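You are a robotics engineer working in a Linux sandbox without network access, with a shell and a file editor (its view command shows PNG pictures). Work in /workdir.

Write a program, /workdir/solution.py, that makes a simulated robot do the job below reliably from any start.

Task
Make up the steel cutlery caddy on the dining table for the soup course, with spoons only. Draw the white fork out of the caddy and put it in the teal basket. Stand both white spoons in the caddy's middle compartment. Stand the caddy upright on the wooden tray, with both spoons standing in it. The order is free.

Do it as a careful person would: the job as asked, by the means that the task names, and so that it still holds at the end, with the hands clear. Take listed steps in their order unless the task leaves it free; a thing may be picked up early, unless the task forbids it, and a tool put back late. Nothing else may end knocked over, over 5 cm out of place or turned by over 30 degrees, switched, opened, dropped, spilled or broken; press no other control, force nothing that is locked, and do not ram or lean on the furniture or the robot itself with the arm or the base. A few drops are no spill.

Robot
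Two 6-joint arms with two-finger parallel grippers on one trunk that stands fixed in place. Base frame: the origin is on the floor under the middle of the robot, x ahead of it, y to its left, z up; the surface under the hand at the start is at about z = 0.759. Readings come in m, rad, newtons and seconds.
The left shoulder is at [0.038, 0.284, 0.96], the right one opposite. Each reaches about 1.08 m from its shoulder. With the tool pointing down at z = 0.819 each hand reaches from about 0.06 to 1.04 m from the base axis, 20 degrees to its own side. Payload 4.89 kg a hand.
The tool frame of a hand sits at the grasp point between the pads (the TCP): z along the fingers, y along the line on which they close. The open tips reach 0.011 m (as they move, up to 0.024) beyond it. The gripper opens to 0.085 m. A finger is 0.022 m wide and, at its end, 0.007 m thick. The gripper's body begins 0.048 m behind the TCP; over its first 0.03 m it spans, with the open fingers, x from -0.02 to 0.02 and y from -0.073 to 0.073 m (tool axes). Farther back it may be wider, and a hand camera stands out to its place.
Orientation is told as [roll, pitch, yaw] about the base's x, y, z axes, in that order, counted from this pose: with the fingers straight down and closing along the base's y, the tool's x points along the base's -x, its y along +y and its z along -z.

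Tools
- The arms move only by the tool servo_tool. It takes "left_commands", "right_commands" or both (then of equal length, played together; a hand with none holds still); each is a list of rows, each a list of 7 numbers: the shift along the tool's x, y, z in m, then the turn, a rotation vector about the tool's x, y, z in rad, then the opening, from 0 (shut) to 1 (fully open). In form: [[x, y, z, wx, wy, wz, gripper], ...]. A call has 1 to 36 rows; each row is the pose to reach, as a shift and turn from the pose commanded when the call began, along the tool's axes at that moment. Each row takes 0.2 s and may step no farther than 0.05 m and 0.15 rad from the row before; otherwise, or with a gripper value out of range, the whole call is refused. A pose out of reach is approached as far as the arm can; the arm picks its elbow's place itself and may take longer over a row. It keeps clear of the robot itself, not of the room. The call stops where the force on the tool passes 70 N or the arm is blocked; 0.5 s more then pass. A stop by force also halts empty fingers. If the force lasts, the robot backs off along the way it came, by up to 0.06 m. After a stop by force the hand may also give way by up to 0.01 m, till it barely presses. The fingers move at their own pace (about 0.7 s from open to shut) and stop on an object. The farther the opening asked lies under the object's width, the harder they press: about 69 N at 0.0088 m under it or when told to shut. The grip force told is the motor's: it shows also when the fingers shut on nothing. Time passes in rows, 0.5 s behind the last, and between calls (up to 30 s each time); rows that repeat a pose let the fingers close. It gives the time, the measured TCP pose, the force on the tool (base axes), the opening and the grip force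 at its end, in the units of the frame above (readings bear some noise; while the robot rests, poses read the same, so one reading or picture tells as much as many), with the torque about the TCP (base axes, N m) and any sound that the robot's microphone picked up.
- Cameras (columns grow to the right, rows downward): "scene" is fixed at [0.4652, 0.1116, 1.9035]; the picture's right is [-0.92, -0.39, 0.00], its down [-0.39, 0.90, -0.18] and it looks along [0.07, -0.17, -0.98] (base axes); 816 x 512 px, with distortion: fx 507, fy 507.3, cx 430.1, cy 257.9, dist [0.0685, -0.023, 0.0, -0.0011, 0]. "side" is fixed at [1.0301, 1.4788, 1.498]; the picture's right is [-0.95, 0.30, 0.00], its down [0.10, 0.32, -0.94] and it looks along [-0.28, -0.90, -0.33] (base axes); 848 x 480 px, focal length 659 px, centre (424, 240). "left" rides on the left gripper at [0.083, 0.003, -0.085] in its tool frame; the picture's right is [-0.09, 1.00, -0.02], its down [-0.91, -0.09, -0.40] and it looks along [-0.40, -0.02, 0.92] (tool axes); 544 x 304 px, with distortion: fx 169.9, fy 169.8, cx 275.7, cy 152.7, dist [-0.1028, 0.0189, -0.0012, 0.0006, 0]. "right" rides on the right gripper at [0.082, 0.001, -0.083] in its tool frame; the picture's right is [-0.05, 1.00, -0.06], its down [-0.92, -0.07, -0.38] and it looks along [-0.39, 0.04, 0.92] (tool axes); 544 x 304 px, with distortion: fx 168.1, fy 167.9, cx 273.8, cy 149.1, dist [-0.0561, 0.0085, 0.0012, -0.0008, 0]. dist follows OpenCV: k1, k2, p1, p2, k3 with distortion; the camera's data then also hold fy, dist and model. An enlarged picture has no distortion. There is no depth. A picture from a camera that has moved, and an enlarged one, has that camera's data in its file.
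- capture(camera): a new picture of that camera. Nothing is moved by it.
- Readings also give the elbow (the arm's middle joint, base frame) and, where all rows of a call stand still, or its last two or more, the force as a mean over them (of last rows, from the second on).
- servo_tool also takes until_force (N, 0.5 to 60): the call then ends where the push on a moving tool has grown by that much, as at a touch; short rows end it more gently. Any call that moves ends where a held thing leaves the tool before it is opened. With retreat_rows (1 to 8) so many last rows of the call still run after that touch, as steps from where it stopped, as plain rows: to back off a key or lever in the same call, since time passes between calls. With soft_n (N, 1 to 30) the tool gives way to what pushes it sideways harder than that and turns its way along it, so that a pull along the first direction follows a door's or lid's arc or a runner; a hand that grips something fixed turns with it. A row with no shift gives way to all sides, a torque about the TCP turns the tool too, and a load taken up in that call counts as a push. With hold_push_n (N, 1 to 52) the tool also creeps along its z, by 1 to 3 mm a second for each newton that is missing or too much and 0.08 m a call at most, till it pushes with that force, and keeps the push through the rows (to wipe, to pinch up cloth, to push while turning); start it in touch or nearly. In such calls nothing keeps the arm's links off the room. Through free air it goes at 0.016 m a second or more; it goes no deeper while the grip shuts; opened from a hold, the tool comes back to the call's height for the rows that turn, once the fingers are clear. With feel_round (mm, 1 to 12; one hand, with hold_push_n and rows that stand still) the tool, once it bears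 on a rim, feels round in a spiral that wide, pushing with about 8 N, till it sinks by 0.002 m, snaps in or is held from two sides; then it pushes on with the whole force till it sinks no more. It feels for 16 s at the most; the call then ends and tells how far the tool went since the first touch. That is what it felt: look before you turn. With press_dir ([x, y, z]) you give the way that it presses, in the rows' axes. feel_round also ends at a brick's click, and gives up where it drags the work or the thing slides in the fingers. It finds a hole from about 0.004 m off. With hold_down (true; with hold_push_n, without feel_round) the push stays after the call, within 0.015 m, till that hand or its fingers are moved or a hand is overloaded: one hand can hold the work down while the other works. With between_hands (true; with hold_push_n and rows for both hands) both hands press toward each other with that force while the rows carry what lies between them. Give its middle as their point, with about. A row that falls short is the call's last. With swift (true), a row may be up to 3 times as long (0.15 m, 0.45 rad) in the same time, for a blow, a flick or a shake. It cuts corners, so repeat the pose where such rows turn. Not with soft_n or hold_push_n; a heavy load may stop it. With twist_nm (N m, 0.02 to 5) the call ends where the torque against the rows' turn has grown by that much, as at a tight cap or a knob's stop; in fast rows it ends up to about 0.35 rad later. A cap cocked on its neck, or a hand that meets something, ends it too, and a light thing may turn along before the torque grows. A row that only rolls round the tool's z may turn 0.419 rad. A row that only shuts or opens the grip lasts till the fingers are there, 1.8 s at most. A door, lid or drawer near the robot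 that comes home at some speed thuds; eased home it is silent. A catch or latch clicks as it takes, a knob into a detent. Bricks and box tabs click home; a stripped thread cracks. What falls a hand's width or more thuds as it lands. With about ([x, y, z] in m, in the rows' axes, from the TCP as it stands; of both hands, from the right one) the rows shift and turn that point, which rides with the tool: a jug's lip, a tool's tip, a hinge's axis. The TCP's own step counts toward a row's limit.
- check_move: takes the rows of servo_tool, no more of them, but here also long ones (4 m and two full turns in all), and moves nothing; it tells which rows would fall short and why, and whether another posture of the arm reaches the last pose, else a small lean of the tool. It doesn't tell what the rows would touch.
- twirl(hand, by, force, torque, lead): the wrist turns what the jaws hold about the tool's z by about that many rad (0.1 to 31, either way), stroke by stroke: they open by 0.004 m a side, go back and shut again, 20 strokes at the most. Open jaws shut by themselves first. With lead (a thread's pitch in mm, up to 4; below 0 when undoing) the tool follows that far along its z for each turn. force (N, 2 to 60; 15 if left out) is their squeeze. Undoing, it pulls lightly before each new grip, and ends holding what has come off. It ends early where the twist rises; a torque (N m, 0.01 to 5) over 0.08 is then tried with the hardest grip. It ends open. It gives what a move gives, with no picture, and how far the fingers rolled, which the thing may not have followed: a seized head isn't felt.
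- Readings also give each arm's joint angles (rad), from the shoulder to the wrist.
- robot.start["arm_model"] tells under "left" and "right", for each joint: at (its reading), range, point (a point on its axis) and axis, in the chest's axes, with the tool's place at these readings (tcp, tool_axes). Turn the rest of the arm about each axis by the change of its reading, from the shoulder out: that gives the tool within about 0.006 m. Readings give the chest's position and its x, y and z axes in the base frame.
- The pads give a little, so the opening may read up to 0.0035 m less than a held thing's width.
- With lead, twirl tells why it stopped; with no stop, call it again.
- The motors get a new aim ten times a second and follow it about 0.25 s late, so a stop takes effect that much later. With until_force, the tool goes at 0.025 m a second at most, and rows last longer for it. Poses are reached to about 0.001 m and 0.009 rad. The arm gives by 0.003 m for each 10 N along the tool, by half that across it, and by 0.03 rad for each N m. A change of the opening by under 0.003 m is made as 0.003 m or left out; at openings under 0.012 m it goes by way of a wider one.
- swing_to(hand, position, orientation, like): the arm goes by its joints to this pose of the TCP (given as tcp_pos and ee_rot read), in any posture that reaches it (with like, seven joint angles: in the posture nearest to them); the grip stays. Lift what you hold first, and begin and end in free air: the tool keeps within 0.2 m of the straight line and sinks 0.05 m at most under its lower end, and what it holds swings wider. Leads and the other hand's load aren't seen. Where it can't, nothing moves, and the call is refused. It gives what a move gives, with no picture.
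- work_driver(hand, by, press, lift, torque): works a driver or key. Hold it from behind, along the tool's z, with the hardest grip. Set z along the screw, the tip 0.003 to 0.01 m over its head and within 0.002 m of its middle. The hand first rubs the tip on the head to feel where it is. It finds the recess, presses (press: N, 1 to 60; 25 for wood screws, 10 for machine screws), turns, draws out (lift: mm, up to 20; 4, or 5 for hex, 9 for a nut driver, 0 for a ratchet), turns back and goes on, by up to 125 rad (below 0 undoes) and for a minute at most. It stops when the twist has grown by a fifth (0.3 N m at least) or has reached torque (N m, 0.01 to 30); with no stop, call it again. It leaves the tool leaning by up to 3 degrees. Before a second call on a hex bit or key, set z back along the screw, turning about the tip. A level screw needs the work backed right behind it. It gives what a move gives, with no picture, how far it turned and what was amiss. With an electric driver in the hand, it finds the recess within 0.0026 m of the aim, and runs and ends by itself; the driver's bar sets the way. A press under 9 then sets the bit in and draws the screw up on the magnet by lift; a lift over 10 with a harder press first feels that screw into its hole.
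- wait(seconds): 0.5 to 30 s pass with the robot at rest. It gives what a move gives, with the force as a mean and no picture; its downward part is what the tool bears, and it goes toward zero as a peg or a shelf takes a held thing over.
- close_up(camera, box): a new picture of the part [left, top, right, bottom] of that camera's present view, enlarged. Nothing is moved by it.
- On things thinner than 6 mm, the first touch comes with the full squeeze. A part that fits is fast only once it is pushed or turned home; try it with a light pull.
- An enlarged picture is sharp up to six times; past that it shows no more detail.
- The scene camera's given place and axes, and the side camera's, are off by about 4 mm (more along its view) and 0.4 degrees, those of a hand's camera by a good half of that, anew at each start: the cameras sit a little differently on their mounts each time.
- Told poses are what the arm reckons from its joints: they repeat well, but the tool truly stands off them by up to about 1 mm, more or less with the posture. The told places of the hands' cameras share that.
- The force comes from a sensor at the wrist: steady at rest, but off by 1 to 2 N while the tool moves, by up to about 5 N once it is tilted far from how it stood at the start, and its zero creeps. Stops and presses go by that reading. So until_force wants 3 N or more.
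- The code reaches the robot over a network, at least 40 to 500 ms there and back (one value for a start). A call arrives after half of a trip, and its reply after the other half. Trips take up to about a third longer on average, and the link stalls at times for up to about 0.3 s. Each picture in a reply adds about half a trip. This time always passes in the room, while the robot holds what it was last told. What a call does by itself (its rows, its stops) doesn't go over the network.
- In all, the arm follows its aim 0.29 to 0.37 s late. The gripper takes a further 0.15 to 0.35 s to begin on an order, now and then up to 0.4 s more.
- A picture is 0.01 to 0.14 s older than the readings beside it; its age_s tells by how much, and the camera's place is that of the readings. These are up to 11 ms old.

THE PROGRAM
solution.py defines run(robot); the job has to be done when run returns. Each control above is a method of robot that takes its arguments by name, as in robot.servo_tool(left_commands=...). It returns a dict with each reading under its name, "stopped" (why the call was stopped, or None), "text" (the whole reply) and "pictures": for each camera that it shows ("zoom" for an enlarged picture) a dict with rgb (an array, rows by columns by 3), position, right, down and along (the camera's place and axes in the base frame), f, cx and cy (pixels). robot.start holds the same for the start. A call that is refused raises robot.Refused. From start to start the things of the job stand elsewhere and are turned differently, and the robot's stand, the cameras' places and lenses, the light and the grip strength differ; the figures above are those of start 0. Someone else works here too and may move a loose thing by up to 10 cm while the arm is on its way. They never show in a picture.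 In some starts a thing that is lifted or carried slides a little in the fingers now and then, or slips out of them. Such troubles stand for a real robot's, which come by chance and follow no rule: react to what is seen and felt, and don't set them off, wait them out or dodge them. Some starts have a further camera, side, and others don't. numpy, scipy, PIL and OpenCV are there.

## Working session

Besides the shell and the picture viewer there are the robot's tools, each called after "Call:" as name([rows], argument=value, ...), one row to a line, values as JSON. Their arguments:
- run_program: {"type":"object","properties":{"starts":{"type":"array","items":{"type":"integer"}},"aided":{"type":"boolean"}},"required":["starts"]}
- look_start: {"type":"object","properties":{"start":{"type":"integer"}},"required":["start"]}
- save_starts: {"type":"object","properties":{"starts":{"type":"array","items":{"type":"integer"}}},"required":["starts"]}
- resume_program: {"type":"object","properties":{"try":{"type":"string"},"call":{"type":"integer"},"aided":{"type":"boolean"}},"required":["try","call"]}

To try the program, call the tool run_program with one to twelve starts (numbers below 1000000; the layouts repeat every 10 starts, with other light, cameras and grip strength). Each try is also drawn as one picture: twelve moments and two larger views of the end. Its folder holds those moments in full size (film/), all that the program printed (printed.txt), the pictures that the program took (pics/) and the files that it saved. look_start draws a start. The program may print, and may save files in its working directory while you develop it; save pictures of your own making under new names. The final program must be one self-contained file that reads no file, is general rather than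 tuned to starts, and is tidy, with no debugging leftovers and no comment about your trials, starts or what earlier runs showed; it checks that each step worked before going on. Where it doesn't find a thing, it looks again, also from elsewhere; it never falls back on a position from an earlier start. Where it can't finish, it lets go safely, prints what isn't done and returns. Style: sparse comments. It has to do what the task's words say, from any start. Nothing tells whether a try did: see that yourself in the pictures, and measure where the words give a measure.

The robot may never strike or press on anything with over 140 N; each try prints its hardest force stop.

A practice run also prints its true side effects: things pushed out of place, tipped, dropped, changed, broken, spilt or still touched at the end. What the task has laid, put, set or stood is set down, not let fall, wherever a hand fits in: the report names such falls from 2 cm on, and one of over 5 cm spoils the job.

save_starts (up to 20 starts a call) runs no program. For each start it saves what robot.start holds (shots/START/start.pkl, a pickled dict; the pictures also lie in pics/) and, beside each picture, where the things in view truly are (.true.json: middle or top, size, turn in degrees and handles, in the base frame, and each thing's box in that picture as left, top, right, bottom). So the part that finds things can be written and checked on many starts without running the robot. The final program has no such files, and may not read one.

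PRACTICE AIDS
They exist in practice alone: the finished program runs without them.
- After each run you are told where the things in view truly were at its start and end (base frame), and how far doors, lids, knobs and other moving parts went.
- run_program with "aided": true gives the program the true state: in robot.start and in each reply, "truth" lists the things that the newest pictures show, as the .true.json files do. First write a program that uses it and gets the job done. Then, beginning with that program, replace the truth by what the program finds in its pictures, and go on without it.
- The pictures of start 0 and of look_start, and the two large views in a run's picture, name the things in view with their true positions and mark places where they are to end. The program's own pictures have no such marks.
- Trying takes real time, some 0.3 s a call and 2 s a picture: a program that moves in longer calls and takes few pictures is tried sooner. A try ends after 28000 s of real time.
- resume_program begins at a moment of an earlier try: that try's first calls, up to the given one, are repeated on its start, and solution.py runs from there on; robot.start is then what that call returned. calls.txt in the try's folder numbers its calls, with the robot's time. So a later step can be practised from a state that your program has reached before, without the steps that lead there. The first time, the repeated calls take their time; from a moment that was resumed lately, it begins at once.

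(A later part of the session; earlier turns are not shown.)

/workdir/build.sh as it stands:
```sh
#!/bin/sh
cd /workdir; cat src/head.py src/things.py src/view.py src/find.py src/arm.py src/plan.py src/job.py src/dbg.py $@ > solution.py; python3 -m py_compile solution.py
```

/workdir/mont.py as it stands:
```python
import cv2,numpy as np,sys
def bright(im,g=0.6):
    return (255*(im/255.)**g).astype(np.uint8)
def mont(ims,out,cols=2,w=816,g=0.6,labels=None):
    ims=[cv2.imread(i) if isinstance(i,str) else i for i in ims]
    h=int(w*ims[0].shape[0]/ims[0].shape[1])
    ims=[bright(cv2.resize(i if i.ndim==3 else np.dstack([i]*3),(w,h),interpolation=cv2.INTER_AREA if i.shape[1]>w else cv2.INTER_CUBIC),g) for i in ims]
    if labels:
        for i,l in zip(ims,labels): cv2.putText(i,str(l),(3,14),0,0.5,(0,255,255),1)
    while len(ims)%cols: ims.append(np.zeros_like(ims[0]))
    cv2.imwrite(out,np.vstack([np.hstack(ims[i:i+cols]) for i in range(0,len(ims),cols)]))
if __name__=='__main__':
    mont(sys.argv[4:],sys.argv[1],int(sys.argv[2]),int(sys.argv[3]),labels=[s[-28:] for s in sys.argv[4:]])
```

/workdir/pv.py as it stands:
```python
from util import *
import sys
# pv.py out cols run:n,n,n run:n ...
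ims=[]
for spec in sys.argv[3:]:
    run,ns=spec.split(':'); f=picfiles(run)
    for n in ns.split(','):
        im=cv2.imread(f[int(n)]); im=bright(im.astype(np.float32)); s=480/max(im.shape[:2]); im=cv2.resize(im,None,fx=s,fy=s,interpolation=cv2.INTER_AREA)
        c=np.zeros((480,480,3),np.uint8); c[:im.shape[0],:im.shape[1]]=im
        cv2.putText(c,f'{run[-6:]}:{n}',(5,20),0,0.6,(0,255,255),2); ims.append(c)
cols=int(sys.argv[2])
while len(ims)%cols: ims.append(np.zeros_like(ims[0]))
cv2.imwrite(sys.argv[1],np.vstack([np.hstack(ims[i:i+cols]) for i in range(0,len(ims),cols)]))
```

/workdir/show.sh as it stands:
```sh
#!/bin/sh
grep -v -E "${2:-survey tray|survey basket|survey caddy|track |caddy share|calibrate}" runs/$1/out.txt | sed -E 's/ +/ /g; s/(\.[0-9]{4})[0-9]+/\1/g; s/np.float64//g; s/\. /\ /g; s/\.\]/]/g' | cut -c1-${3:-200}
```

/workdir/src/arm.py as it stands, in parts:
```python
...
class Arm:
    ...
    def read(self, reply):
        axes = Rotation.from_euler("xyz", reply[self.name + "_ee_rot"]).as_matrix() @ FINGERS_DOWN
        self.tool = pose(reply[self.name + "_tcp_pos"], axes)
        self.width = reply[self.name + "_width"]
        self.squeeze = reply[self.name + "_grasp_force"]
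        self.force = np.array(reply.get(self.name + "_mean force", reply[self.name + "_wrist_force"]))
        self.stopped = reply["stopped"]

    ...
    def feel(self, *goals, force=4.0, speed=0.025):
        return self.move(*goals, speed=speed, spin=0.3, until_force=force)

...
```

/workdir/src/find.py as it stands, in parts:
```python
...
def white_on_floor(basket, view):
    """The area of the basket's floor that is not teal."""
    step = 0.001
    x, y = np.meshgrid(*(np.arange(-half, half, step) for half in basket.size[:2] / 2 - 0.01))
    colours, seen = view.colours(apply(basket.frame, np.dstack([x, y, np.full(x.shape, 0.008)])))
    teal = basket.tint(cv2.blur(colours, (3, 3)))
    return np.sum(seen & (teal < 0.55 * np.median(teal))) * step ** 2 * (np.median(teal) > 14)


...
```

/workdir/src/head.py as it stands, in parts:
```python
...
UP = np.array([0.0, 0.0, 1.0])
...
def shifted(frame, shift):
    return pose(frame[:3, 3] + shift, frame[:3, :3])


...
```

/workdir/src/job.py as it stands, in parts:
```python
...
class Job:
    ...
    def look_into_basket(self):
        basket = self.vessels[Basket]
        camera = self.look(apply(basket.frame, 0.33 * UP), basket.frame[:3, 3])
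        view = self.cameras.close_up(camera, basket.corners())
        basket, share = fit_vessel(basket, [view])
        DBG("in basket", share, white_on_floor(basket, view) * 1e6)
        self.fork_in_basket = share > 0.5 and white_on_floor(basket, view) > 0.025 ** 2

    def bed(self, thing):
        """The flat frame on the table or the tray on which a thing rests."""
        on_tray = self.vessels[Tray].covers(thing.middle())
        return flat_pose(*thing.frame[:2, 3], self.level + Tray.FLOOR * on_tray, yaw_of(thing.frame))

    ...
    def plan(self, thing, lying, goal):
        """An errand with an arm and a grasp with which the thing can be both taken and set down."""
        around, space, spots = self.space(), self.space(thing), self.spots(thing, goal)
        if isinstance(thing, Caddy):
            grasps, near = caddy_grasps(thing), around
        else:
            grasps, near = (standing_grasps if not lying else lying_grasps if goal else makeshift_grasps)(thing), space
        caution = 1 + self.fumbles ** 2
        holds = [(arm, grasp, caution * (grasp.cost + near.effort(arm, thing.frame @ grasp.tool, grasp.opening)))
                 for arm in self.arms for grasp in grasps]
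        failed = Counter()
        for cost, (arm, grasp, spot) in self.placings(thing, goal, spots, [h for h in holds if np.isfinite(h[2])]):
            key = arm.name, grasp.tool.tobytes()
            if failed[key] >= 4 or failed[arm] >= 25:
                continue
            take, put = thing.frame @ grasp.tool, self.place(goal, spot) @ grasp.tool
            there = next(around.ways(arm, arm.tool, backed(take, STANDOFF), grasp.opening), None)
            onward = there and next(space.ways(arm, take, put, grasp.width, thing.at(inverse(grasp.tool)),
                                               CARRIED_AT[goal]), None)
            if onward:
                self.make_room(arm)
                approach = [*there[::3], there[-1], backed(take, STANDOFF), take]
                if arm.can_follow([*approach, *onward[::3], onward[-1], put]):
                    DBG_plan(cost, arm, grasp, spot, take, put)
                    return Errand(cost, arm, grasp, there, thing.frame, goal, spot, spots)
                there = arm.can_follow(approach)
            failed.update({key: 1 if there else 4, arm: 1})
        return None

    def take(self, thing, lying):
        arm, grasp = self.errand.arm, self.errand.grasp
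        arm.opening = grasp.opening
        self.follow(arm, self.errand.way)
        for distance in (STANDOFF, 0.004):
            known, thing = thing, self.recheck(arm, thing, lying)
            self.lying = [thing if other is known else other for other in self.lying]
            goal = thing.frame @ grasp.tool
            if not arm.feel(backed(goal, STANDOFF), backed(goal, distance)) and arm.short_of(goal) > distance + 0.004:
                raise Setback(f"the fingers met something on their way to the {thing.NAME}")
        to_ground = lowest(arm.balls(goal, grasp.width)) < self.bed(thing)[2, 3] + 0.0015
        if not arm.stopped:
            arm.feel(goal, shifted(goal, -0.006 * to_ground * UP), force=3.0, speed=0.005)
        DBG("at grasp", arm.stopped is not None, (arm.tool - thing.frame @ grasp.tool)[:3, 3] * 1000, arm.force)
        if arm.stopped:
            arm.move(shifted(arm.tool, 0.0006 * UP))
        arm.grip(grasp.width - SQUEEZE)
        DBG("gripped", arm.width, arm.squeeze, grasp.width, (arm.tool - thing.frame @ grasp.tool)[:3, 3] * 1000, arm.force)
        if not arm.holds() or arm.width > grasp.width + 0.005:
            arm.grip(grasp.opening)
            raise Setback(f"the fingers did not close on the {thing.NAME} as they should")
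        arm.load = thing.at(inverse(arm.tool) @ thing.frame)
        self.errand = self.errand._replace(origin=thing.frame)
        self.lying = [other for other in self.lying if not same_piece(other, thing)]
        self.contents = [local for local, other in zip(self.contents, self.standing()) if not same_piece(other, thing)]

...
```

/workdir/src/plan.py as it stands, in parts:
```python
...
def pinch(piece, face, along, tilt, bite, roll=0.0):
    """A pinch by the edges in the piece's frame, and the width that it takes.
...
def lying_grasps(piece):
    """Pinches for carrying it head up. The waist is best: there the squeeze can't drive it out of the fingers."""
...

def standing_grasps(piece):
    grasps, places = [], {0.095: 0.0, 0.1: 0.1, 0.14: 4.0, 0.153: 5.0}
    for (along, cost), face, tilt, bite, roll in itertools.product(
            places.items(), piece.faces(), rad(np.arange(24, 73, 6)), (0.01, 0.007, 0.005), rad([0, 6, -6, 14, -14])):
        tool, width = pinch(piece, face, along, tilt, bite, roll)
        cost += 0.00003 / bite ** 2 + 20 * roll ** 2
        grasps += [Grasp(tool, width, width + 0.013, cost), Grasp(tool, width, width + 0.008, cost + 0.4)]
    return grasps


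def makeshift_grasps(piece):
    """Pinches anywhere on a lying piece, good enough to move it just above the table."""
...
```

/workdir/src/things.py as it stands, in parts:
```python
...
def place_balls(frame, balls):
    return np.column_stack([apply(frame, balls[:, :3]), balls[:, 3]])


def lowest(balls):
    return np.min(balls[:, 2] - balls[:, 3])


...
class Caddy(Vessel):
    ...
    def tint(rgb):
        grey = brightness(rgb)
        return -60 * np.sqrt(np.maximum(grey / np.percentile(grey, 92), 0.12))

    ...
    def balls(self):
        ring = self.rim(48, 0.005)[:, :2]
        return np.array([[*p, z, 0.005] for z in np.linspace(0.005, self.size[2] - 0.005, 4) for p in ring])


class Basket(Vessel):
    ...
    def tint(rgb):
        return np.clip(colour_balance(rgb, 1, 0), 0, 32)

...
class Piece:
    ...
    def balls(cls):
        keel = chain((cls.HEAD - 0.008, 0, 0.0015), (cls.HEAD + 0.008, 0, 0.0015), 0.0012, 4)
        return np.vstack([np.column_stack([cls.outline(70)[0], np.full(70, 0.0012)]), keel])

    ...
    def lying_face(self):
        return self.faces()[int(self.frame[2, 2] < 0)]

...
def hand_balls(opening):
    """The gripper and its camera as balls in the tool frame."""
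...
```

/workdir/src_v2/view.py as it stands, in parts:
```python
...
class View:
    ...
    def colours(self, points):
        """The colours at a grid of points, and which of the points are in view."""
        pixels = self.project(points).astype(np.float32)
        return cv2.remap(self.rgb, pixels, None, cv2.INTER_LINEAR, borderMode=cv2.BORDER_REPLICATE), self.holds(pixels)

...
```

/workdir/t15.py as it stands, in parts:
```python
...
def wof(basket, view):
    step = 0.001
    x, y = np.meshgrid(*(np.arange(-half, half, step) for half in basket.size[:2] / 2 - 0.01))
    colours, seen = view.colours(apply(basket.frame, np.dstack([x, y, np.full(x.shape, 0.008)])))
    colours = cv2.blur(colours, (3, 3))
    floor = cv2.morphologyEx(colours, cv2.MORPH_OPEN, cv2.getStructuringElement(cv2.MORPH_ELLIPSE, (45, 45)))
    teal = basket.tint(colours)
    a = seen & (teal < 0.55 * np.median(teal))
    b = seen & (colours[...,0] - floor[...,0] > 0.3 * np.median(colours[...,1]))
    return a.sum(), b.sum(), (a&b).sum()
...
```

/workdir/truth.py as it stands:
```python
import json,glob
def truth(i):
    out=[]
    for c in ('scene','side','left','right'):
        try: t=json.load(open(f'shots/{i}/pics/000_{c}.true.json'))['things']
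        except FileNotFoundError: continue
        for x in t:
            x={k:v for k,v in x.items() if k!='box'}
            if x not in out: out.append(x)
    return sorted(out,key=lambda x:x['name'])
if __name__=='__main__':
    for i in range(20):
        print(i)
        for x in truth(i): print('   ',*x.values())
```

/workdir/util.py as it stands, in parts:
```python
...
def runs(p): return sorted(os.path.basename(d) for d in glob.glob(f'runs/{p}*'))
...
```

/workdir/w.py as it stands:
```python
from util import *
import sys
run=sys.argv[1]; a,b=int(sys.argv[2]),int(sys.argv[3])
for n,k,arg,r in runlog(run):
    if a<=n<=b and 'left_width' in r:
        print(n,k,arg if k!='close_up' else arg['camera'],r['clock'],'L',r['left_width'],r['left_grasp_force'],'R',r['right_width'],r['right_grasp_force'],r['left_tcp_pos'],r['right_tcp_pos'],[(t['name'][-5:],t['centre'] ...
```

```bash
cd /workdir && cp -r src src_v3 && python3 - <<'EOF'
import re
def sub(path,a,b):
    s=open(path).read(); assert s.count(a)==1,(path,a,s.count(a)); open(path,'w').write(s.replace(a,b))
sub('src/find.py','''    """The area of the basket's floor that is not teal."""''','''    """The area of narrow white patches on the basket's floor. Glare on it is broader."""''')
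sub('src/find.py','''    teal = basket.tint(cv2.blur(colours, (3, 3)))
    return np.sum(seen & (teal < 0.55 * np.median(teal))) * step ** 2 * (np.median(teal) > 14)
''','''    colours = cv2.blur(colours, (3, 3))
    teal = basket.tint(colours)
    raised = cv2.morphologyEx(colours[..., 0], cv2.MORPH_TOPHAT, cv2.getStructuringElement(cv2.MORPH_ELLIPSE, (45, 45)))
    return np.sum(seen & (teal < 0.55 * np.median(teal)) & (raised > 0.3 * np.median(colours[..., 1]))) * step ** 2
''')
sub('src/job.py','''        to_ground = lowest(arm.balls(goal, grasp.width)) < self.bed(thing)[2, 3] + 0.0015
        if not arm.stopped:
            arm.feel(goal, shifted(goal, -0.006 * to_ground * UP), force=3.0, speed=0.005)
''','''        to_ground = lying and lowest(place_balls(thing.lying_face() @ grasp.tool, hand_balls(grasp.width))) < 0.0015
        arm.feel(goal, shifted(goal, -0.008 * to_ground * UP), force=3.0, speed=0.005)
''')
sub('src/job.py','''white_on_floor(basket, view) > 0.025 ** 2''','''white_on_floor(basket, view) > 0.025 ** 2''')
EOF
cat > ed.py <<'EOF'
def sub(path,a,b):
    path='/workdir/src/'+path
    s=open(path).read(); assert s.count(a)==1,(path,a,s.count(a)); open(path,'w').write(s.replace(a,b))
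EOF
./build.sh; for s in 124 127; do ./show.sh 018_start$s "survey|track |caddy share|calibrate|known|check_move|contents|standing|guesses|examined" | grep -B5 "did not close" | cut -c1-160; done
```

```text
[81 140s] plan 4.04 right pad [87 0 18] tilt 54 roll 0 open 0.017 lean 5 -> 21 slack 1.12 0.93 spot [-4 0 10] yaw 180 elev 75 face 1
[84 151s] recheck spoon m0.86 [ 0.685 -0.055 0.88 ] tilt 50 up 0.64 err head[-31 0 -51] foot[48 -2 77] true tilt 59
[87 156s] recheck spoon m0.84 [ 0.685 -0.055 0.881] tilt 49 up 0.64 err head[-30 0 -51] foot[50 -3 78] true tilt 59
[89 162s] at grasp False [0.0575 0.3588 0.391 ] [-0.4 0.2 0.4]
[90 164s] gripped 0.0043 0.1 0.0092 [0.0575 0.3588 0.391 ] [-0.31 0.41 0.6 ]
[91 167s] PRINT Looking again: the fingers did not close on the spoon as they should.
--
[110 197s] recheck spoon m0.86 [ 0.684 -0.054 0.88 ] tilt 50 up 0.63 err head[-30 0 -51] foot[49 -2 78] true tilt 59
[113 201s] recheck spoon m0.84 [ 0.685 -0.054 0.88 ] tilt 50 up 0.64 err head[-30 0 -51] foot[50 -2 78] true tilt 59
[115 208s] at grasp False [-0.2246 -0.357 -0.027 ] [0 0 1]
[116 209s] servo_tool stopped in row 3 (right hand): the held thing left the tool; the commanded pose is now the measured one
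[116 209s] gripped 0.0012 0.0 0.0096 [-0.2246 -0.357 -0.227 ] [-0.14 0.17 0.99]
[117 211s] PRINT Looking again: the fingers did not close on the spoon as they should.
[133 230s] plan 14.92 right pad [90 1 15] tilt 54 roll -6 open 0.018 lean 6 -> 24 slack 1.14 0.89 spot [-4 0 10] yaw 180 elev 78 face 1
[136 241s] recheck spoon m0.87 [ 0.687 -0.052 0.88 ] tilt 50 up 0.62 err head[-30 1 -51] foot[48 -1 78] true tilt 60
[139 245s] recheck spoon m0.84 [ 0.687 -0.052 0.881] tilt 49 up 0.63 err head[-29 1 -51] foot[50 -2 78] true tilt 60
[141 252s] at grasp False [-0.251 0.2651 -0.064 ] [-0.3 0.3 0.7]
[142 254s] gripped 0.0031 0.1 0.0096 [-0.351 0.2651 0.036 ] [-0.57 0.11 0.97]
[143 256s] PRINT Looking again: the fingers did not close on the spoon as they should.
[159 276s] plan 34.64 right pad [87 1 17] tilt 48 roll -6 open 0.017 lean 8 -> 27 slack 1.04 0.84 spot [-4 8 10] yaw 180 elev 75 face 1
[162 287s] recheck spoon m0.86 [ 0.689 -0.052 0.879] tilt 49 up 0.62 err head[-30 1 -51] foot[49 -1 78] true tilt 60
[165 292s] recheck spoon m0.85 [ 0.689 -0.052 0.88 ] tilt 49 up 0.63 err head[-30 1 -52] foot[51 -2 78] true tilt 60
[167 298s] at grasp False [-0.1324 -0.3663 0.9499] [-0.4 -0.4 0.5]
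[168 301s] gripped 0.004 0.1 0.0092 [-0.2324 -0.2663 0.8499] [-0.6 -0.15 0.56]
[169 303s] PRINT Looking again: the fingers did not close on the spoon as they should.
[185 322s] plan 58.03 right pad [87 1 17] tilt 48 roll -6 open 0.017 lean 8 -> 27 slack 1.04 0.84 spot [-4 8 10] yaw 180 elev 75 face 1
[188 334s] recheck spoon m0.86 [ 0.689 -0.052 0.879] tilt 49 up 0.63 err head[-30 1 -51] foot[49 -1 78] true tilt 60
[191 339s] recheck spoon m0.85 [ 0.689 -0.052 0.88 ] tilt 49 up 0.63 err head[-30 1 -52] foot[51 -2 78] true tilt 60
[193 345s] at grasp False [ 0.1653 -0.0744 -0.1998] [-0.6 0.1 1 ]
[194 347s] gripped 0.0031 0.1 0.0092 [ 0.1653 -0.0744 -0.1998] [-0.45 -0.1 0.81]
[195 349s] PRINT Looking again: the fingers did not close on the spoon as they should.
[121 217s] recheck spoon m0.85 [0.675 0.267 0.767] tilt 1 up -1.00 err head[-102 -1 -3] foot[158 0 1] true tilt 1
[123 225s] recheck spoon m0.82 [0.675 0.267 0.767] tilt 1 up -1.00 err head[-102 -1 -3] foot[159 0 1] true tilt 1
[125 231s] at grasp False [-0.0986 0.131 0.4143] [-0.1 -0.4 0.6]
[126 235s] servo_tool stopped in row 4 (left hand): the held thing left the tool; the commanded pose is now the measured one
[126 235s] gripped 0.0 3.5 0.0096 [0.6014 0.031 1.0143] [ 0.22 -0.39 3.08]
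[127 237s] PRINT Looking again: the fingers did not close on the spoon as they should.
```

```bash
cd /workdir && ./show.sh 018_start124 "survey|track |caddy share|calibrate|known|check_move|guesses|examined" | sed -n '/DROP spoon/,/^\[91/p' | cut -c1-200; python3 w.py 018_start124 88 92 spoon | sed -E 's/servo_tool//; s/array//g' | cut -c1-260; python3 pv.py v/a.png 3 018_start124:75,80,83,84,86,87 || ls runs/018_start124/pics | head -50
```

```text
[63 113s] DROP spoon 0.050
[66 122s] PRINT Looking again: dropped on purpose.
[80 140s] contents [1295, 701, 1443] ['0.00', '0.14', '0.42']
[80 140s] standing head[ 45 -30 117] foot[78 35 10] spoon m0.82 [ 0.686 -0.053 0.878] tilt 52 up 0.61 err head[-33 2 -51] foot[43 0 77] true tilt 59
[81 140s] plan 4.04 right pad [87 0 18] tilt 54 roll 0 open 0.017 lean 5 -> 21 slack 1.12 0.93 spot [-4 0 10] yaw 180 elev 75 face 1
[84 151s] recheck spoon m0.86 [ 0.685 -0.055 0.88 ] tilt 50 up 0.64 err head[-31 0 -51] foot[48 -2 77] true tilt 59
[87 156s] recheck spoon m0.84 [ 0.685 -0.055 0.881] tilt 49 up 0.64 err head[-30 0 -51] foot[50 -3 78] true tilt 59
[89 162s] at grasp False [0.0575 0.3588 0.391 ] [-0.4 0.2 0.4]
[90 164s] gripped 0.0043 0.1 0.0092 [0.0575 0.3588 0.391 ] [-0.31 0.41 0.6 ]
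[91 167s] PRINT Looking again: the fingers did not close on the spoon as they should.
88  {'until_force': 4.0} 160.0 L 0.0853 0.1 R 0.017 0.1 [0.3594, 0.6201, 1.1599] [0.6529, -0.0526, 0.8739] [('spoon', [0.473, 0.044, 0.769], -81.0, 0), ('spoon', [0.656, -0.049, 0.838], -11.0, 121)]
89  {'until_force': 3.0} 162.2 L 0.0853 0.0 R 0.017 0.1 [0.3594, 0.6201, 1.1599] [0.6526, -0.052, 0.8703] [('spoon', [0.473, 0.044, 0.769], -81.0, 0), ('spoon', [0.656, -0.049, 0.838], -11.0, 121)]
90  {} 164.4 L 0.0853 0.1 R 0.0043 0.1 [0.3594, 0.6201, 1.1599] [0.6526, -0.052, 0.8703] [('spoon', [0.473, 0.044, 0.769], -81.0, 0), ('spoon', [0.656, -0.049, 0.838], -11.0, 121)]
91  {} 166.6 L 0.0853 0.0 R 0.017 0.0 [0.3594, 0.6201, 1.1599] [0.6526, -0.052, 0.8703] [('spoon', [0.473, 0.044, 0.769], -81.0, 0), ('spoon', [0.656, -0.049, 0.838], -11.0, 121)]
92  {} 169.2 L 0.0853 0.0 R 0.017 0.1 [0.3594, 0.6201, 1.1599] [0.6558, -0.0573, 0.9193] [('spoon', [0.473, 0.044, 0.769], -81.0, 0), ('spoon', [0.656, -0.049, 0.838], -11.0, 121)]
000_left.json
000_left.png
000_right.json
000_right.png
000_scene.json
000_scene.png
000_side.json
000_side.png
001_zoom.json
001_zoom.png
004_zoom.json
004_zoom.png
008_zoom.json
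008_zoom.png
009_zoom.json
009_zoom.png
010_zoom.json
010_zoom.png
011_zoom.json
011_zoom.png
012_zoom.json
012_zoom.png
016_zoom.json
016_zoom.png
020_zoom.json
020_zoom.png
025_zoom.json
025_zoom.png
026_zoom.json
026_zoom.png
028_zoom.json
028_zoom.png
029_zoom.json
029_zoom.png
043_zoom.json
043_zoom.png
044_zoom.json
044_zoom.png
045_zoom.json
045_zoom.png
046_zoom.json
046_zoom.png
047_zoom.json
047_zoom.png
051_zoom.json
051_zoom.png
054_zoom.json
054_zoom.png
058_zoom.json
058_zoom.pngTraceback (most recent call last):
  File "/workdir/pv.py", line 8, in <module>
    im=cv2.imread(f[int(n)]); im=bright(im.astype(np.float32)); s=480/max(im.shape[:2]); im=cv2.resize(im,None,fx=s,fy=s,interpolation=cv2.INTER_AREA)
                  ~^^^^^^^^
KeyError: 75
```

View /workdir/v/a.png

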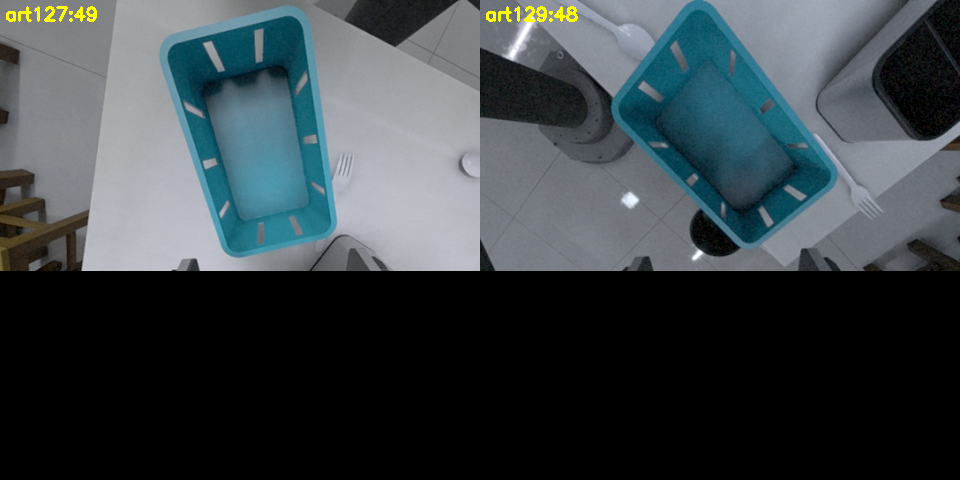

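```bash
cd /workdir && sed -i 's/im=cv2.imread(f\[int(n)\])/n=max(k for k in f if k<=int(n)); im=cv2.imread(f[n])/' pv.py && python3 pv.py v/b.png 3 018_start124:73,77,80,83,84,87
```

```text
(no output)
```

View /workdir/v/b.png

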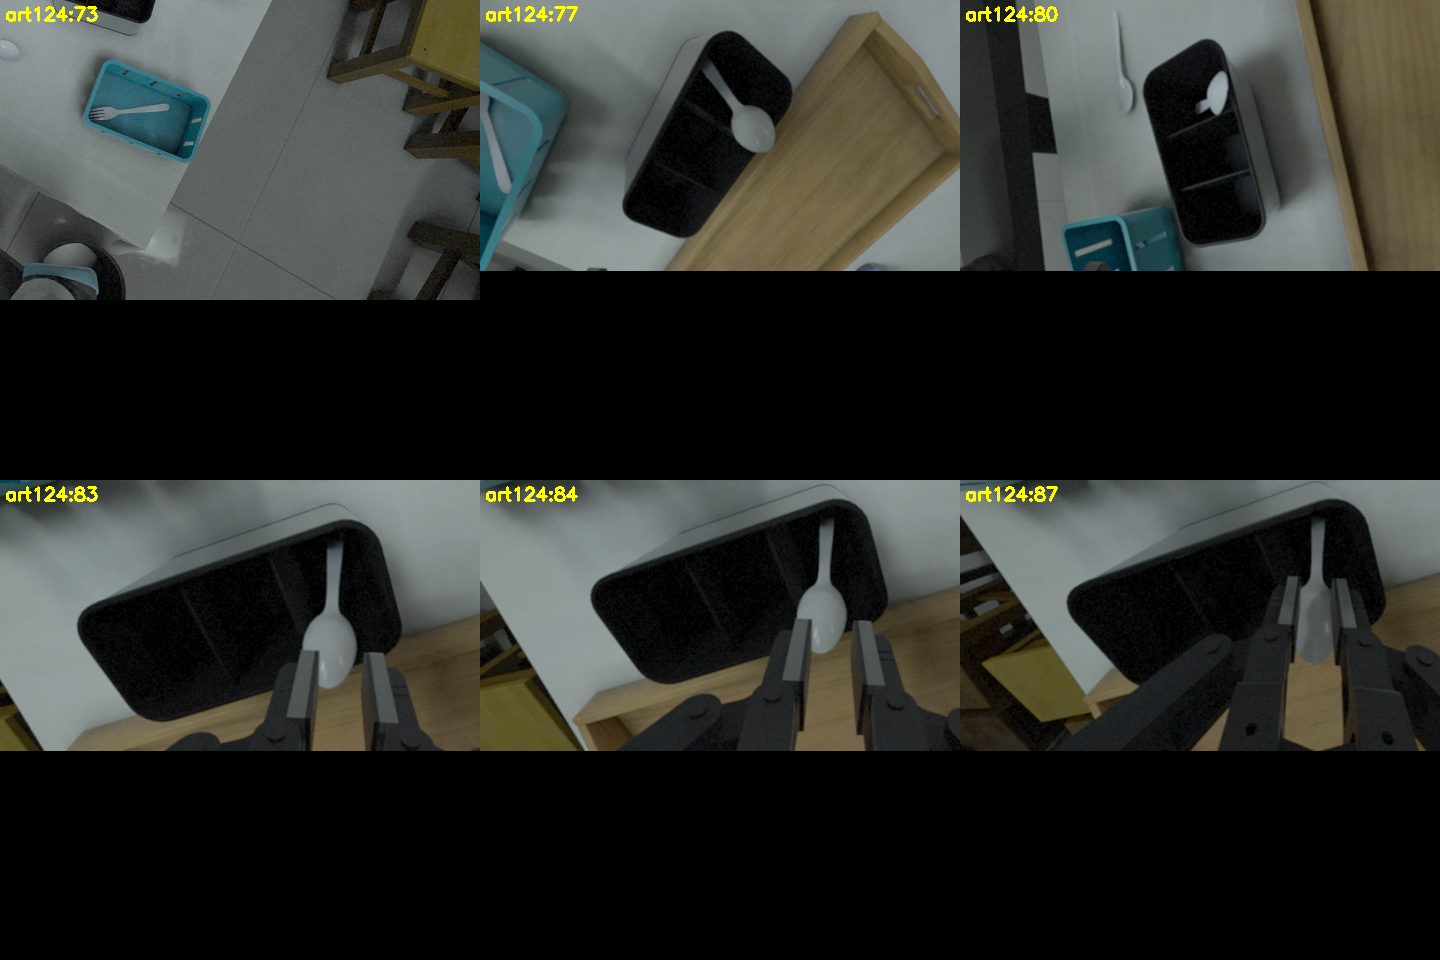

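```bash
cd /workdir && python3 - <<'EOF'
from ed import sub
sub('plan.py','def standing_grasps(piece):','def standing_grasps(piece, deeper):')
sub('plan.py','tool, width = pinch(piece, face, along, tilt, bite, roll)','tool, width = pinch(piece, face, along, tilt, bite + deeper, roll)')
sub('job.py','''        else:
            grasps, near = (standing_grasps if not lying else lying_grasps if goal else makeshift_grasps)(thing), space
''','''        elif lying:
            grasps, near = lying_grasps(thing) if goal else makeshift_grasps(thing), space
        else:
            grasps, near = standing_grasps(thing, 0.004 * (self.fumbles % 3)), space
''')
EOF
./build.sh; grep -c "dropped on purpose" solution.py
```

```text
0
```

Call:
run_program(starts=[130,131,132,133,134,135,136,137,138,139,140,141], aided=false)

```text
start 130: the program ran to its end; ended at 490 s after 221 calls; force stops 0; side effects: none; picture: runs/019_start130/film.png
truly, at the start (base frame, m): plastic fork middle [0.586, -0.031, 0.847], turned -11.0 degrees; slotted basket middle [0.442, -0.295, 0.817], turned 130.0 degrees; plastic spoon middle [0.293, -0.051, 0.765], turned -99.0 degrees; middle caddy compartment top [0.596, 0.03, 0.769], turned -116.0 degrees; plastic spoon middle [0.419, 0.171, 0.765], turned -139.0 degrees; cutlery caddy middle [0.596, 0.03, 0.822], turned -116.0 degrees; tray top [0.861, 0.034, 0.768], turned 89.0 degrees
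truly, at the end (base frame, m): plastic fork middle [0.427, -0.279, 0.769], turned -19.0 degrees; slotted basket middle [0.442, -0.295, 0.817], turned 130.0 degrees; plastic spoon middle [0.875, 0.04, 0.849], turned 89.0 degrees; middle caddy compartment top [0.86, 0.033, 0.777], turned -91.0 degrees; plastic spoon middle [0.859, 0.025, 0.849], turned -91.0 degrees; cutlery caddy middle [0.86, 0.033, 0.83], turned -91.0 degrees; tray top [0.861, 0.034, 0.768], turned 89.0 degrees
[221] Done.

start 131: the program ran to its end; ended at 524 s after 223 calls; force stops 0; side effects: none; picture: runs/019_start131/film.png
truly, at the start (base frame, m): plastic fork middle [0.849, -0.08, 0.848], turned -43.0 degrees; slotted basket middle [0.925, -0.308, 0.817], turned -144.0 degrees; plastic spoon middle [0.522, -0.045, 0.765], turned 142.0 degrees; middle caddy compartment top [0.874, -0.023, 0.769], turned -134.0 degrees; plastic spoon middle [0.701, 0.096, 0.765], turned 136.0 degrees; cutlery caddy middle [0.874, -0.023, 0.822], turned -134.0 degrees; tray top [1.022, 0.229, 0.769], turned -51.0 degrees
truly, at the end (base frame, m): plastic fork middle [0.943, -0.293, 0.77], turned -114.0 degrees; slotted basket middle [0.925, -0.307, 0.817], turned -144.0 degrees; plastic spoon middle [1.03, 0.236, 0.851], turned 37.0 degrees; middle caddy compartment top [1.023, 0.232, 0.779], turned -141.0 degrees; plastic spoon middle [1.043, 0.23, 0.856], turned 37.0 degrees; cutlery caddy middle [1.023, 0.232, 0.832], turned -141.0 degrees; tray top [1.022, 0.229, 0.769], turned -51.0 degrees
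[223] Done.

start 132: the program ran to its end; ended at 397 s after 205 calls; force stops 0; side effects: none; picture: runs/019_start132/film.png
truly, at the start (base frame, m): plastic fork middle [0.81, -0.191, 0.851], turned 70.0 degrees; slotted basket middle [0.331, -0.214, 0.82], turned 85.0 degrees; plastic spoon middle [0.551, -0.154, 0.768], turned 89.0 degrees; middle caddy compartment top [0.748, -0.19, 0.772], turned -21.0 degrees; plastic spoon middle [0.495, 0.061, 0.768], turned -133.0 degrees; cutlery caddy middle [0.748, -0.19, 0.825], turned -21.0 degrees; tray top [1.022, -0.074, 0.771], turned -90.0 degrees
truly, at the end (base frame, m): plastic fork middle [0.327, -0.239, 0.772], turned 52.0 degrees; slotted basket middle [0.33, -0.214, 0.82], turned 85.0 degrees; plastic spoon middle [1.03, -0.119, 0.851], turned -22.0 degrees; middle caddy compartment top [1.024, -0.109, 0.78], turned 0.0 degrees; plastic spoon middle [1.031, -0.088, 0.852], turned 9.0 degrees; cutlery caddy middle [1.024, -0.109, 0.833], turned 0.0 degrees; tray top [1.022, -0.074, 0.771], turned -90.0 degrees
[111] Looking again: the spoon has been moved.
[205] Done.

start 133: the program ran to its end; ended at 667 s after 316 calls; force stops 0; side effects: none; picture: runs/019_start133/film.png
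truly, at the start (base frame, m): plastic fork middle [0.675, 0.169, 0.843], turned -98.0 degrees; slotted basket middle [0.488, -0.309, 0.813], turned 147.0 degrees; plastic spoon middle [0.564, -0.161, 0.761], turned 169.0 degrees; middle caddy compartment top [0.736, 0.176, 0.765], turned 170.0 degrees; plastic spoon middle [0.423, 0.044, 0.761], turned -115.0 degrees; cutlery caddy middle [0.736, 0.176, 0.818], turned 170.0 degrees; tray top [0.97, -0.19, 0.764], turned 171.0 degrees
truly, at the end (base frame, m): plastic fork middle [0.478, -0.307, 0.763], turned 169.0 degrees; slotted basket middle [0.489, -0.31, 0.813], turned 147.0 degrees; plastic spoon middle [0.986, -0.178, 0.852], turned -10.0 degrees; middle caddy compartment top [0.971, -0.19, 0.774], turned 171.0 degrees; plastic spoon middle [0.978, -0.192, 0.846], turned -10.0 degrees; cutlery caddy middle [0.971, -0.19, 0.827], turned 171.0 degrees; tray top [0.97, -0.19, 0.764], turned 171.0 degrees
[35] Looking again: the fork has slipped out of the fingers.
[76] Looking again: the spoon has slipped out of the fingers.
[108] Looking again: the spoon has slipped out of the fingers.
[143] Looking again: the spoon has slipped out of the fingers.
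[222] Looking again: the spoon has slipped out of the fingers.
[316] Done.

start 134: the program ran to its end; ended at 314 s after 171 calls; force stops 0; side effects: none; picture: runs/019_start134/film.png
truly, at the start (base frame, m): plastic fork middle [0.709, -0.155, 0.851], turned 18.0 degrees; slotted basket middle [0.528, -0.293, 0.82], turned 104.0 degrees; plastic spoon middle [0.473, 0.044, 0.769], turned -81.0 degrees; middle caddy compartment top [0.671, -0.106, 0.772], turned -72.0 degrees; plastic spoon middle [0.333, 0.13, 0.769], turned 60.0 degrees; cutlery caddy middle [0.671, -0.106, 0.825], turned -72.0 degrees; tray top [0.939, -0.056, 0.772], turned -73.0 degrees
truly, at the end (base frame, m): plastic fork middle [0.531, -0.315, 0.773], turned 70.0 degrees; slotted basket middle [0.527, -0.294, 0.82], turned 104.0 degrees; plastic spoon middle [0.912, -0.071, 0.853], turned -73.0 degrees; middle caddy compartment top [0.895, -0.069, 0.781], turned -73.0 degrees; plastic spoon middle [0.893, -0.062, 0.853], turned 107.0 degrees; cutlery caddy middle [0.895, -0.069, 0.834], turned -73.0 degrees; tray top [0.939, -0.056, 0.772], turned -73.0 degrees
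[171] Done.

start 135: the program ran to its end; ended at 707 s after 355 calls; force stops 0; side effects: none; picture: runs/019_start135/film.png
truly, at the start (base frame, m): plastic fork middle [0.635, -0.277, 0.844], turned -53.0 degrees; slotted basket middle [0.559, -0.426, 0.813], turned 15.0 degrees; plastic spoon middle [0.658, 0.089, 0.761], turned -48.0 degrees; middle caddy compartment top [0.669, -0.225, 0.765], turned -143.0 degrees; plastic spoon middle [0.382, 0.142, 0.761], turned 69.0 degrees; cutlery caddy middle [0.669, -0.225, 0.818], turned -143.0 degrees; tray top [1.02, -0.283, 0.764], turned 84.0 degrees
truly, at the end (base frame, m): plastic fork middle [0.549, -0.427, 0.765], turned 6.0 degrees; slotted basket middle [0.56, -0.425, 0.813], turned 15.0 degrees; plastic spoon middle [0.953, -0.348, 0.845], turned 85.0 degrees; middle caddy compartment top [0.965, -0.356, 0.773], turned 86.0 degrees; plastic spoon middle [0.988, -0.356, 0.85], turned -4.0 degrees; cutlery caddy middle [0.965, -0.356, 0.826], turned 86.0 degrees; tray top [1.02, -0.283, 0.764], turned 84.0 degrees
[52] Looking again: the fork did not go down into its place.
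[85] Looking again: the fingers did not close on the fork as they should.
[111] Looking again: the fingers did not close on the fork as they should.
[126] No fork is found that a hand can take now.
[139] No spoon is found that a hand can take now.
[355] Done.

start 136: the program ran to its end; ended at 374 s after 176 calls; force stops 0; side effects: none; picture: runs/019_start136/film.png
truly, at the start (base frame, m): plastic fork middle [0.733, -0.066, 0.855], turned 118.0 degrees; slotted basket middle [0.427, -0.164, 0.825], turned 80.0 degrees; plastic spoon middle [0.756, 0.093, 0.773], turned -149.0 degrees; middle caddy compartment top [0.692, -0.103, 0.777], turned 22.0 degrees; plastic spoon middle [0.495, 0.227, 0.773], turned 65.0 degrees; cutlery caddy middle [0.692, -0.103, 0.83], turned 22.0 degrees; tray top [1.029, 0.056, 0.777], turned -87.0 degrees
truly, at the end (base frame, m): plastic fork middle [0.42, -0.19, 0.778], turned 114.0 degrees; slotted basket middle [0.427, -0.164, 0.825], turned 80.0 degrees; plastic spoon middle [0.972, 0.168, 0.858], turned 93.0 degrees; middle caddy compartment top [0.958, 0.16, 0.787], turned -87.0 degrees; plastic spoon middle [0.959, 0.152, 0.858], turned -86.0 degrees; cutlery caddy middle [0.958, 0.16, 0.84], turned -87.0 degrees; tray top [1.029, 0.056, 0.777], turned -87.0 degrees
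[176] Done.

start 137: the program ran to its end; ended at 322 s after 169 calls; force stops 0; side effects: none; picture: runs/019_start137/film.png
truly, at the start (base frame, m): plastic fork middle [0.676, 0.077, 0.853], turned 85.0 degrees; slotted basket middle [0.468, -0.148, 0.822], turned 40.0 degrees; plastic spoon middle [0.567, 0.251, 0.77], turned -92.0 degrees; plastic spoon middle [0.332, 0.205, 0.77], turned -86.0 degrees; cutlery caddy middle [0.616, 0.062, 0.827], turned -5.0 degrees; tray top [0.898, 0.152, 0.774], turned 100.0 degrees
truly, at the end (base frame, m): plastic fork middle [0.453, -0.162, 0.775], turned 69.0 degrees; slotted basket middle [0.468, -0.148, 0.822], turned 40.0 degrees; plastic spoon middle [0.897, 0.154, 0.849], turned -16.0 degrees; middle caddy compartment top [0.896, 0.152, 0.783], turned -80.0 degrees; plastic spoon middle [0.89, 0.133, 0.859], turned -77.0 degrees; cutlery caddy middle [0.896, 0.152, 0.836], turned -80.0 degrees; tray top [0.898, 0.152, 0.774], turned 100.0 degrees
[169] Done.

start 138: the program ran to its end; ended at 497 s after 262 calls; force stops 0; side effects: none; picture: runs/019_start138/film.png
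truly, at the start (base frame, m): plastic fork middle [0.559, -0.409, 0.855], turned -81.0 degrees; slotted basket middle [0.346, -0.232, 0.824], turned -132.0 degrees; plastic spoon middle [0.542, 0.011, 0.772], turned 14.0 degrees; middle caddy compartment top [0.613, -0.38, 0.776], turned -172.0 degrees; plastic spoon middle [0.339, -0.021, 0.772], turned -112.0 degrees; cutlery caddy middle [0.613, -0.38, 0.829], turned -172.0 degrees; tray top [0.907, -0.264, 0.775], turned 87.0 degrees
truly, at the end (base frame, m): plastic fork middle [0.332, -0.25, 0.776], turned 16.0 degrees; slotted basket middle [0.344, -0.232, 0.824], turned -132.0 degrees; plastic spoon middle [0.914, -0.256, 0.856], turned 87.0 degrees; middle caddy compartment top [0.91, -0.263, 0.785], turned -93.0 degrees; plastic spoon middle [0.929, -0.271, 0.856], turned -93.0 degrees; cutlery caddy middle [0.91, -0.263, 0.838], turned -93.0 degrees; tray top [0.907, -0.264, 0.775], turned 87.0 degrees
[67] Looking again: the spoon has been moved.
solution.py:1805: RuntimeWarning: invalid value encountered in arccos
  ln=lambda T:np.degrees(np.arccos(-T[2,2]))
[213] Looking again: the caddy has slipped out of the fingers.
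[262] Done.

start 139: the program ran to its end; ended at 546 s after 258 calls; force stops 0; side effects: none; picture: runs/019_start139/film.png
truly, at the start (base frame, m): plastic fork middle [0.823, -0.189, 0.839], turned -47.0 degrees; slotted basket middle [0.637, -0.21, 0.808], turned -51.0 degrees; plastic spoon middle [0.406, 0.061, 0.756], turned -125.0 degrees; middle caddy compartment top [0.852, -0.134, 0.76], turned -138.0 degrees; plastic spoon middle [0.488, -0.047, 0.756], turned -34.0 degrees; cutlery caddy middle [0.852, -0.134, 0.813], turned -138.0 degrees; tray top [0.81, 0.302, 0.76], turned 8.0 degrees
truly, at the end (base frame, m): plastic fork middle [0.624, -0.192, 0.761], turned -84.0 degrees; slotted basket middle [0.637, -0.209, 0.808], turned -51.0 degrees; plastic spoon middle [0.839, 0.28, 0.846], turned -3.0 degrees; middle caddy compartment top [0.814, 0.3, 0.769], turned -172.0 degrees; plastic spoon middle [0.821, 0.305, 0.841], turned 12.0 degrees; cutlery caddy middle [0.814, 0.3, 0.822], turned -172.0 degrees; tray top [0.81, 0.302, 0.76], turned 8.0 degrees
[258] Done.

start 140: the program ran to its end; ended at 431 s after 221 calls; force stops 0; side effects: none; picture: runs/019_start140/film.png
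truly, at the start (base frame, m): plastic fork middle [0.586, -0.031, 0.847], turned -11.0 degrees; slotted basket middle [0.442, -0.295, 0.817], turned 130.0 degrees; plastic spoon middle [0.293, -0.051, 0.765], turned -99.0 degrees; middle caddy compartment top [0.596, 0.03, 0.769], turned -116.0 degrees; plastic spoon middle [0.419, 0.171, 0.765], turned -139.0 degrees; cutlery caddy middle [0.596, 0.03, 0.822], turned -116.0 degrees; tray top [0.861, 0.034, 0.768], turned 89.0 degrees; wooden tray middle [0.861, 0.034, 0.789], turned 89.0 degrees
truly, at the end (base frame, m): plastic fork middle [0.427, -0.279, 0.769], turned -17.0 degrees; slotted basket middle [0.442, -0.295, 0.817], turned 130.0 degrees; plastic spoon middle [0.881, 0.043, 0.849], turned 89.0 degrees; middle caddy compartment top [0.866, 0.036, 0.777], turned -91.0 degrees; plastic spoon middle [0.866, 0.029, 0.849], turned -90.0 degrees; cutlery caddy middle [0.866, 0.036, 0.83], turned -91.0 degrees; tray top [0.861, 0.034, 0.768], turned 89.0 degrees
solution.py:1805: RuntimeWarning: invalid value encountered in arccos
  ln=lambda T:np.degrees(np.arccos(-T[2,2]))
[221] Done.

start 141: the program ran to its end; ended at 431 s after 220 calls; force stops 0; side effects: plastic fork was let fall 2 cm into its place; picture: runs/019_start141/film.png
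truly, at the start (base frame, m): plastic fork middle [0.849, -0.08, 0.848], turned -43.0 degrees; slotted basket middle [0.925, -0.308, 0.817], turned -144.0 degrees; plastic spoon middle [0.522, -0.045, 0.765], turned 142.0 degrees; middle caddy compartment top [0.874, -0.023, 0.769], turned -134.0 degrees; plastic spoon middle [0.701, 0.097, 0.765], turned 136.0 degrees; cutlery caddy middle [0.874, -0.023, 0.822], turned -134.0 degrees; tray top [1.022, 0.229, 0.769], turned -51.0 degrees
truly, at the end (base frame, m): plastic fork middle [0.947, -0.296, 0.77], turned -113.0 degrees; slotted basket middle [0.925, -0.307, 0.817], turned -144.0 degrees; plastic spoon middle [0.949, 0.332, 0.851], turned 46.0 degrees; middle caddy compartment top [0.957, 0.312, 0.779], turned -141.0 degrees; plastic spoon middle [0.966, 0.313, 0.85], turned 33.0 degrees; cutlery caddy middle [0.957, 0.312, 0.832], turned -141.0 degrees; tray top [1.022, 0.229, 0.769], turned -51.0 degrees
[220] Done.
```

```bash
cd /workdir; ls runs/019_start139 runs/019_start139/film; cat > endv.py <<'EOF'
import sys,subprocess,re
from util import runs
specs=[]
for run in sum([runs(p) for p in sys.argv[2:]],[]):
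    n=[int(l[1:].split()[0]) for l in open(f'runs/{run}/out.txt') if 'caddy share' in l][-1]
    specs.append(f'{run}:{n}')
subprocess.run(['python3','pv.py',sys.argv[1],'4']+specs)
EOF
sed -i 's/c=np.zeros((480,480,3),np.uint8); c\[:im.shape\[0\],:im.shape\[1\]\]=im/im=im[:305]; c=np.zeros((305,480,3),np.uint8); c[:im.shape[0],:im.shape[1]]=im/' pv.py; python3 endv.py v/c.png 019
```

```text
runs/019_start139:
calls.txt
film
film.png
log.pk
out.txt
pics
printed.txt
solution.py

runs/019_start139/film:
00_0s.png
01_36s.png
02_60s.png
03_89s.png
04_115s.png
05_144s.png
06_176s.png
07_222s.png
08_283s.png
09_354s.png
10_440s.png
11_546s.png
```

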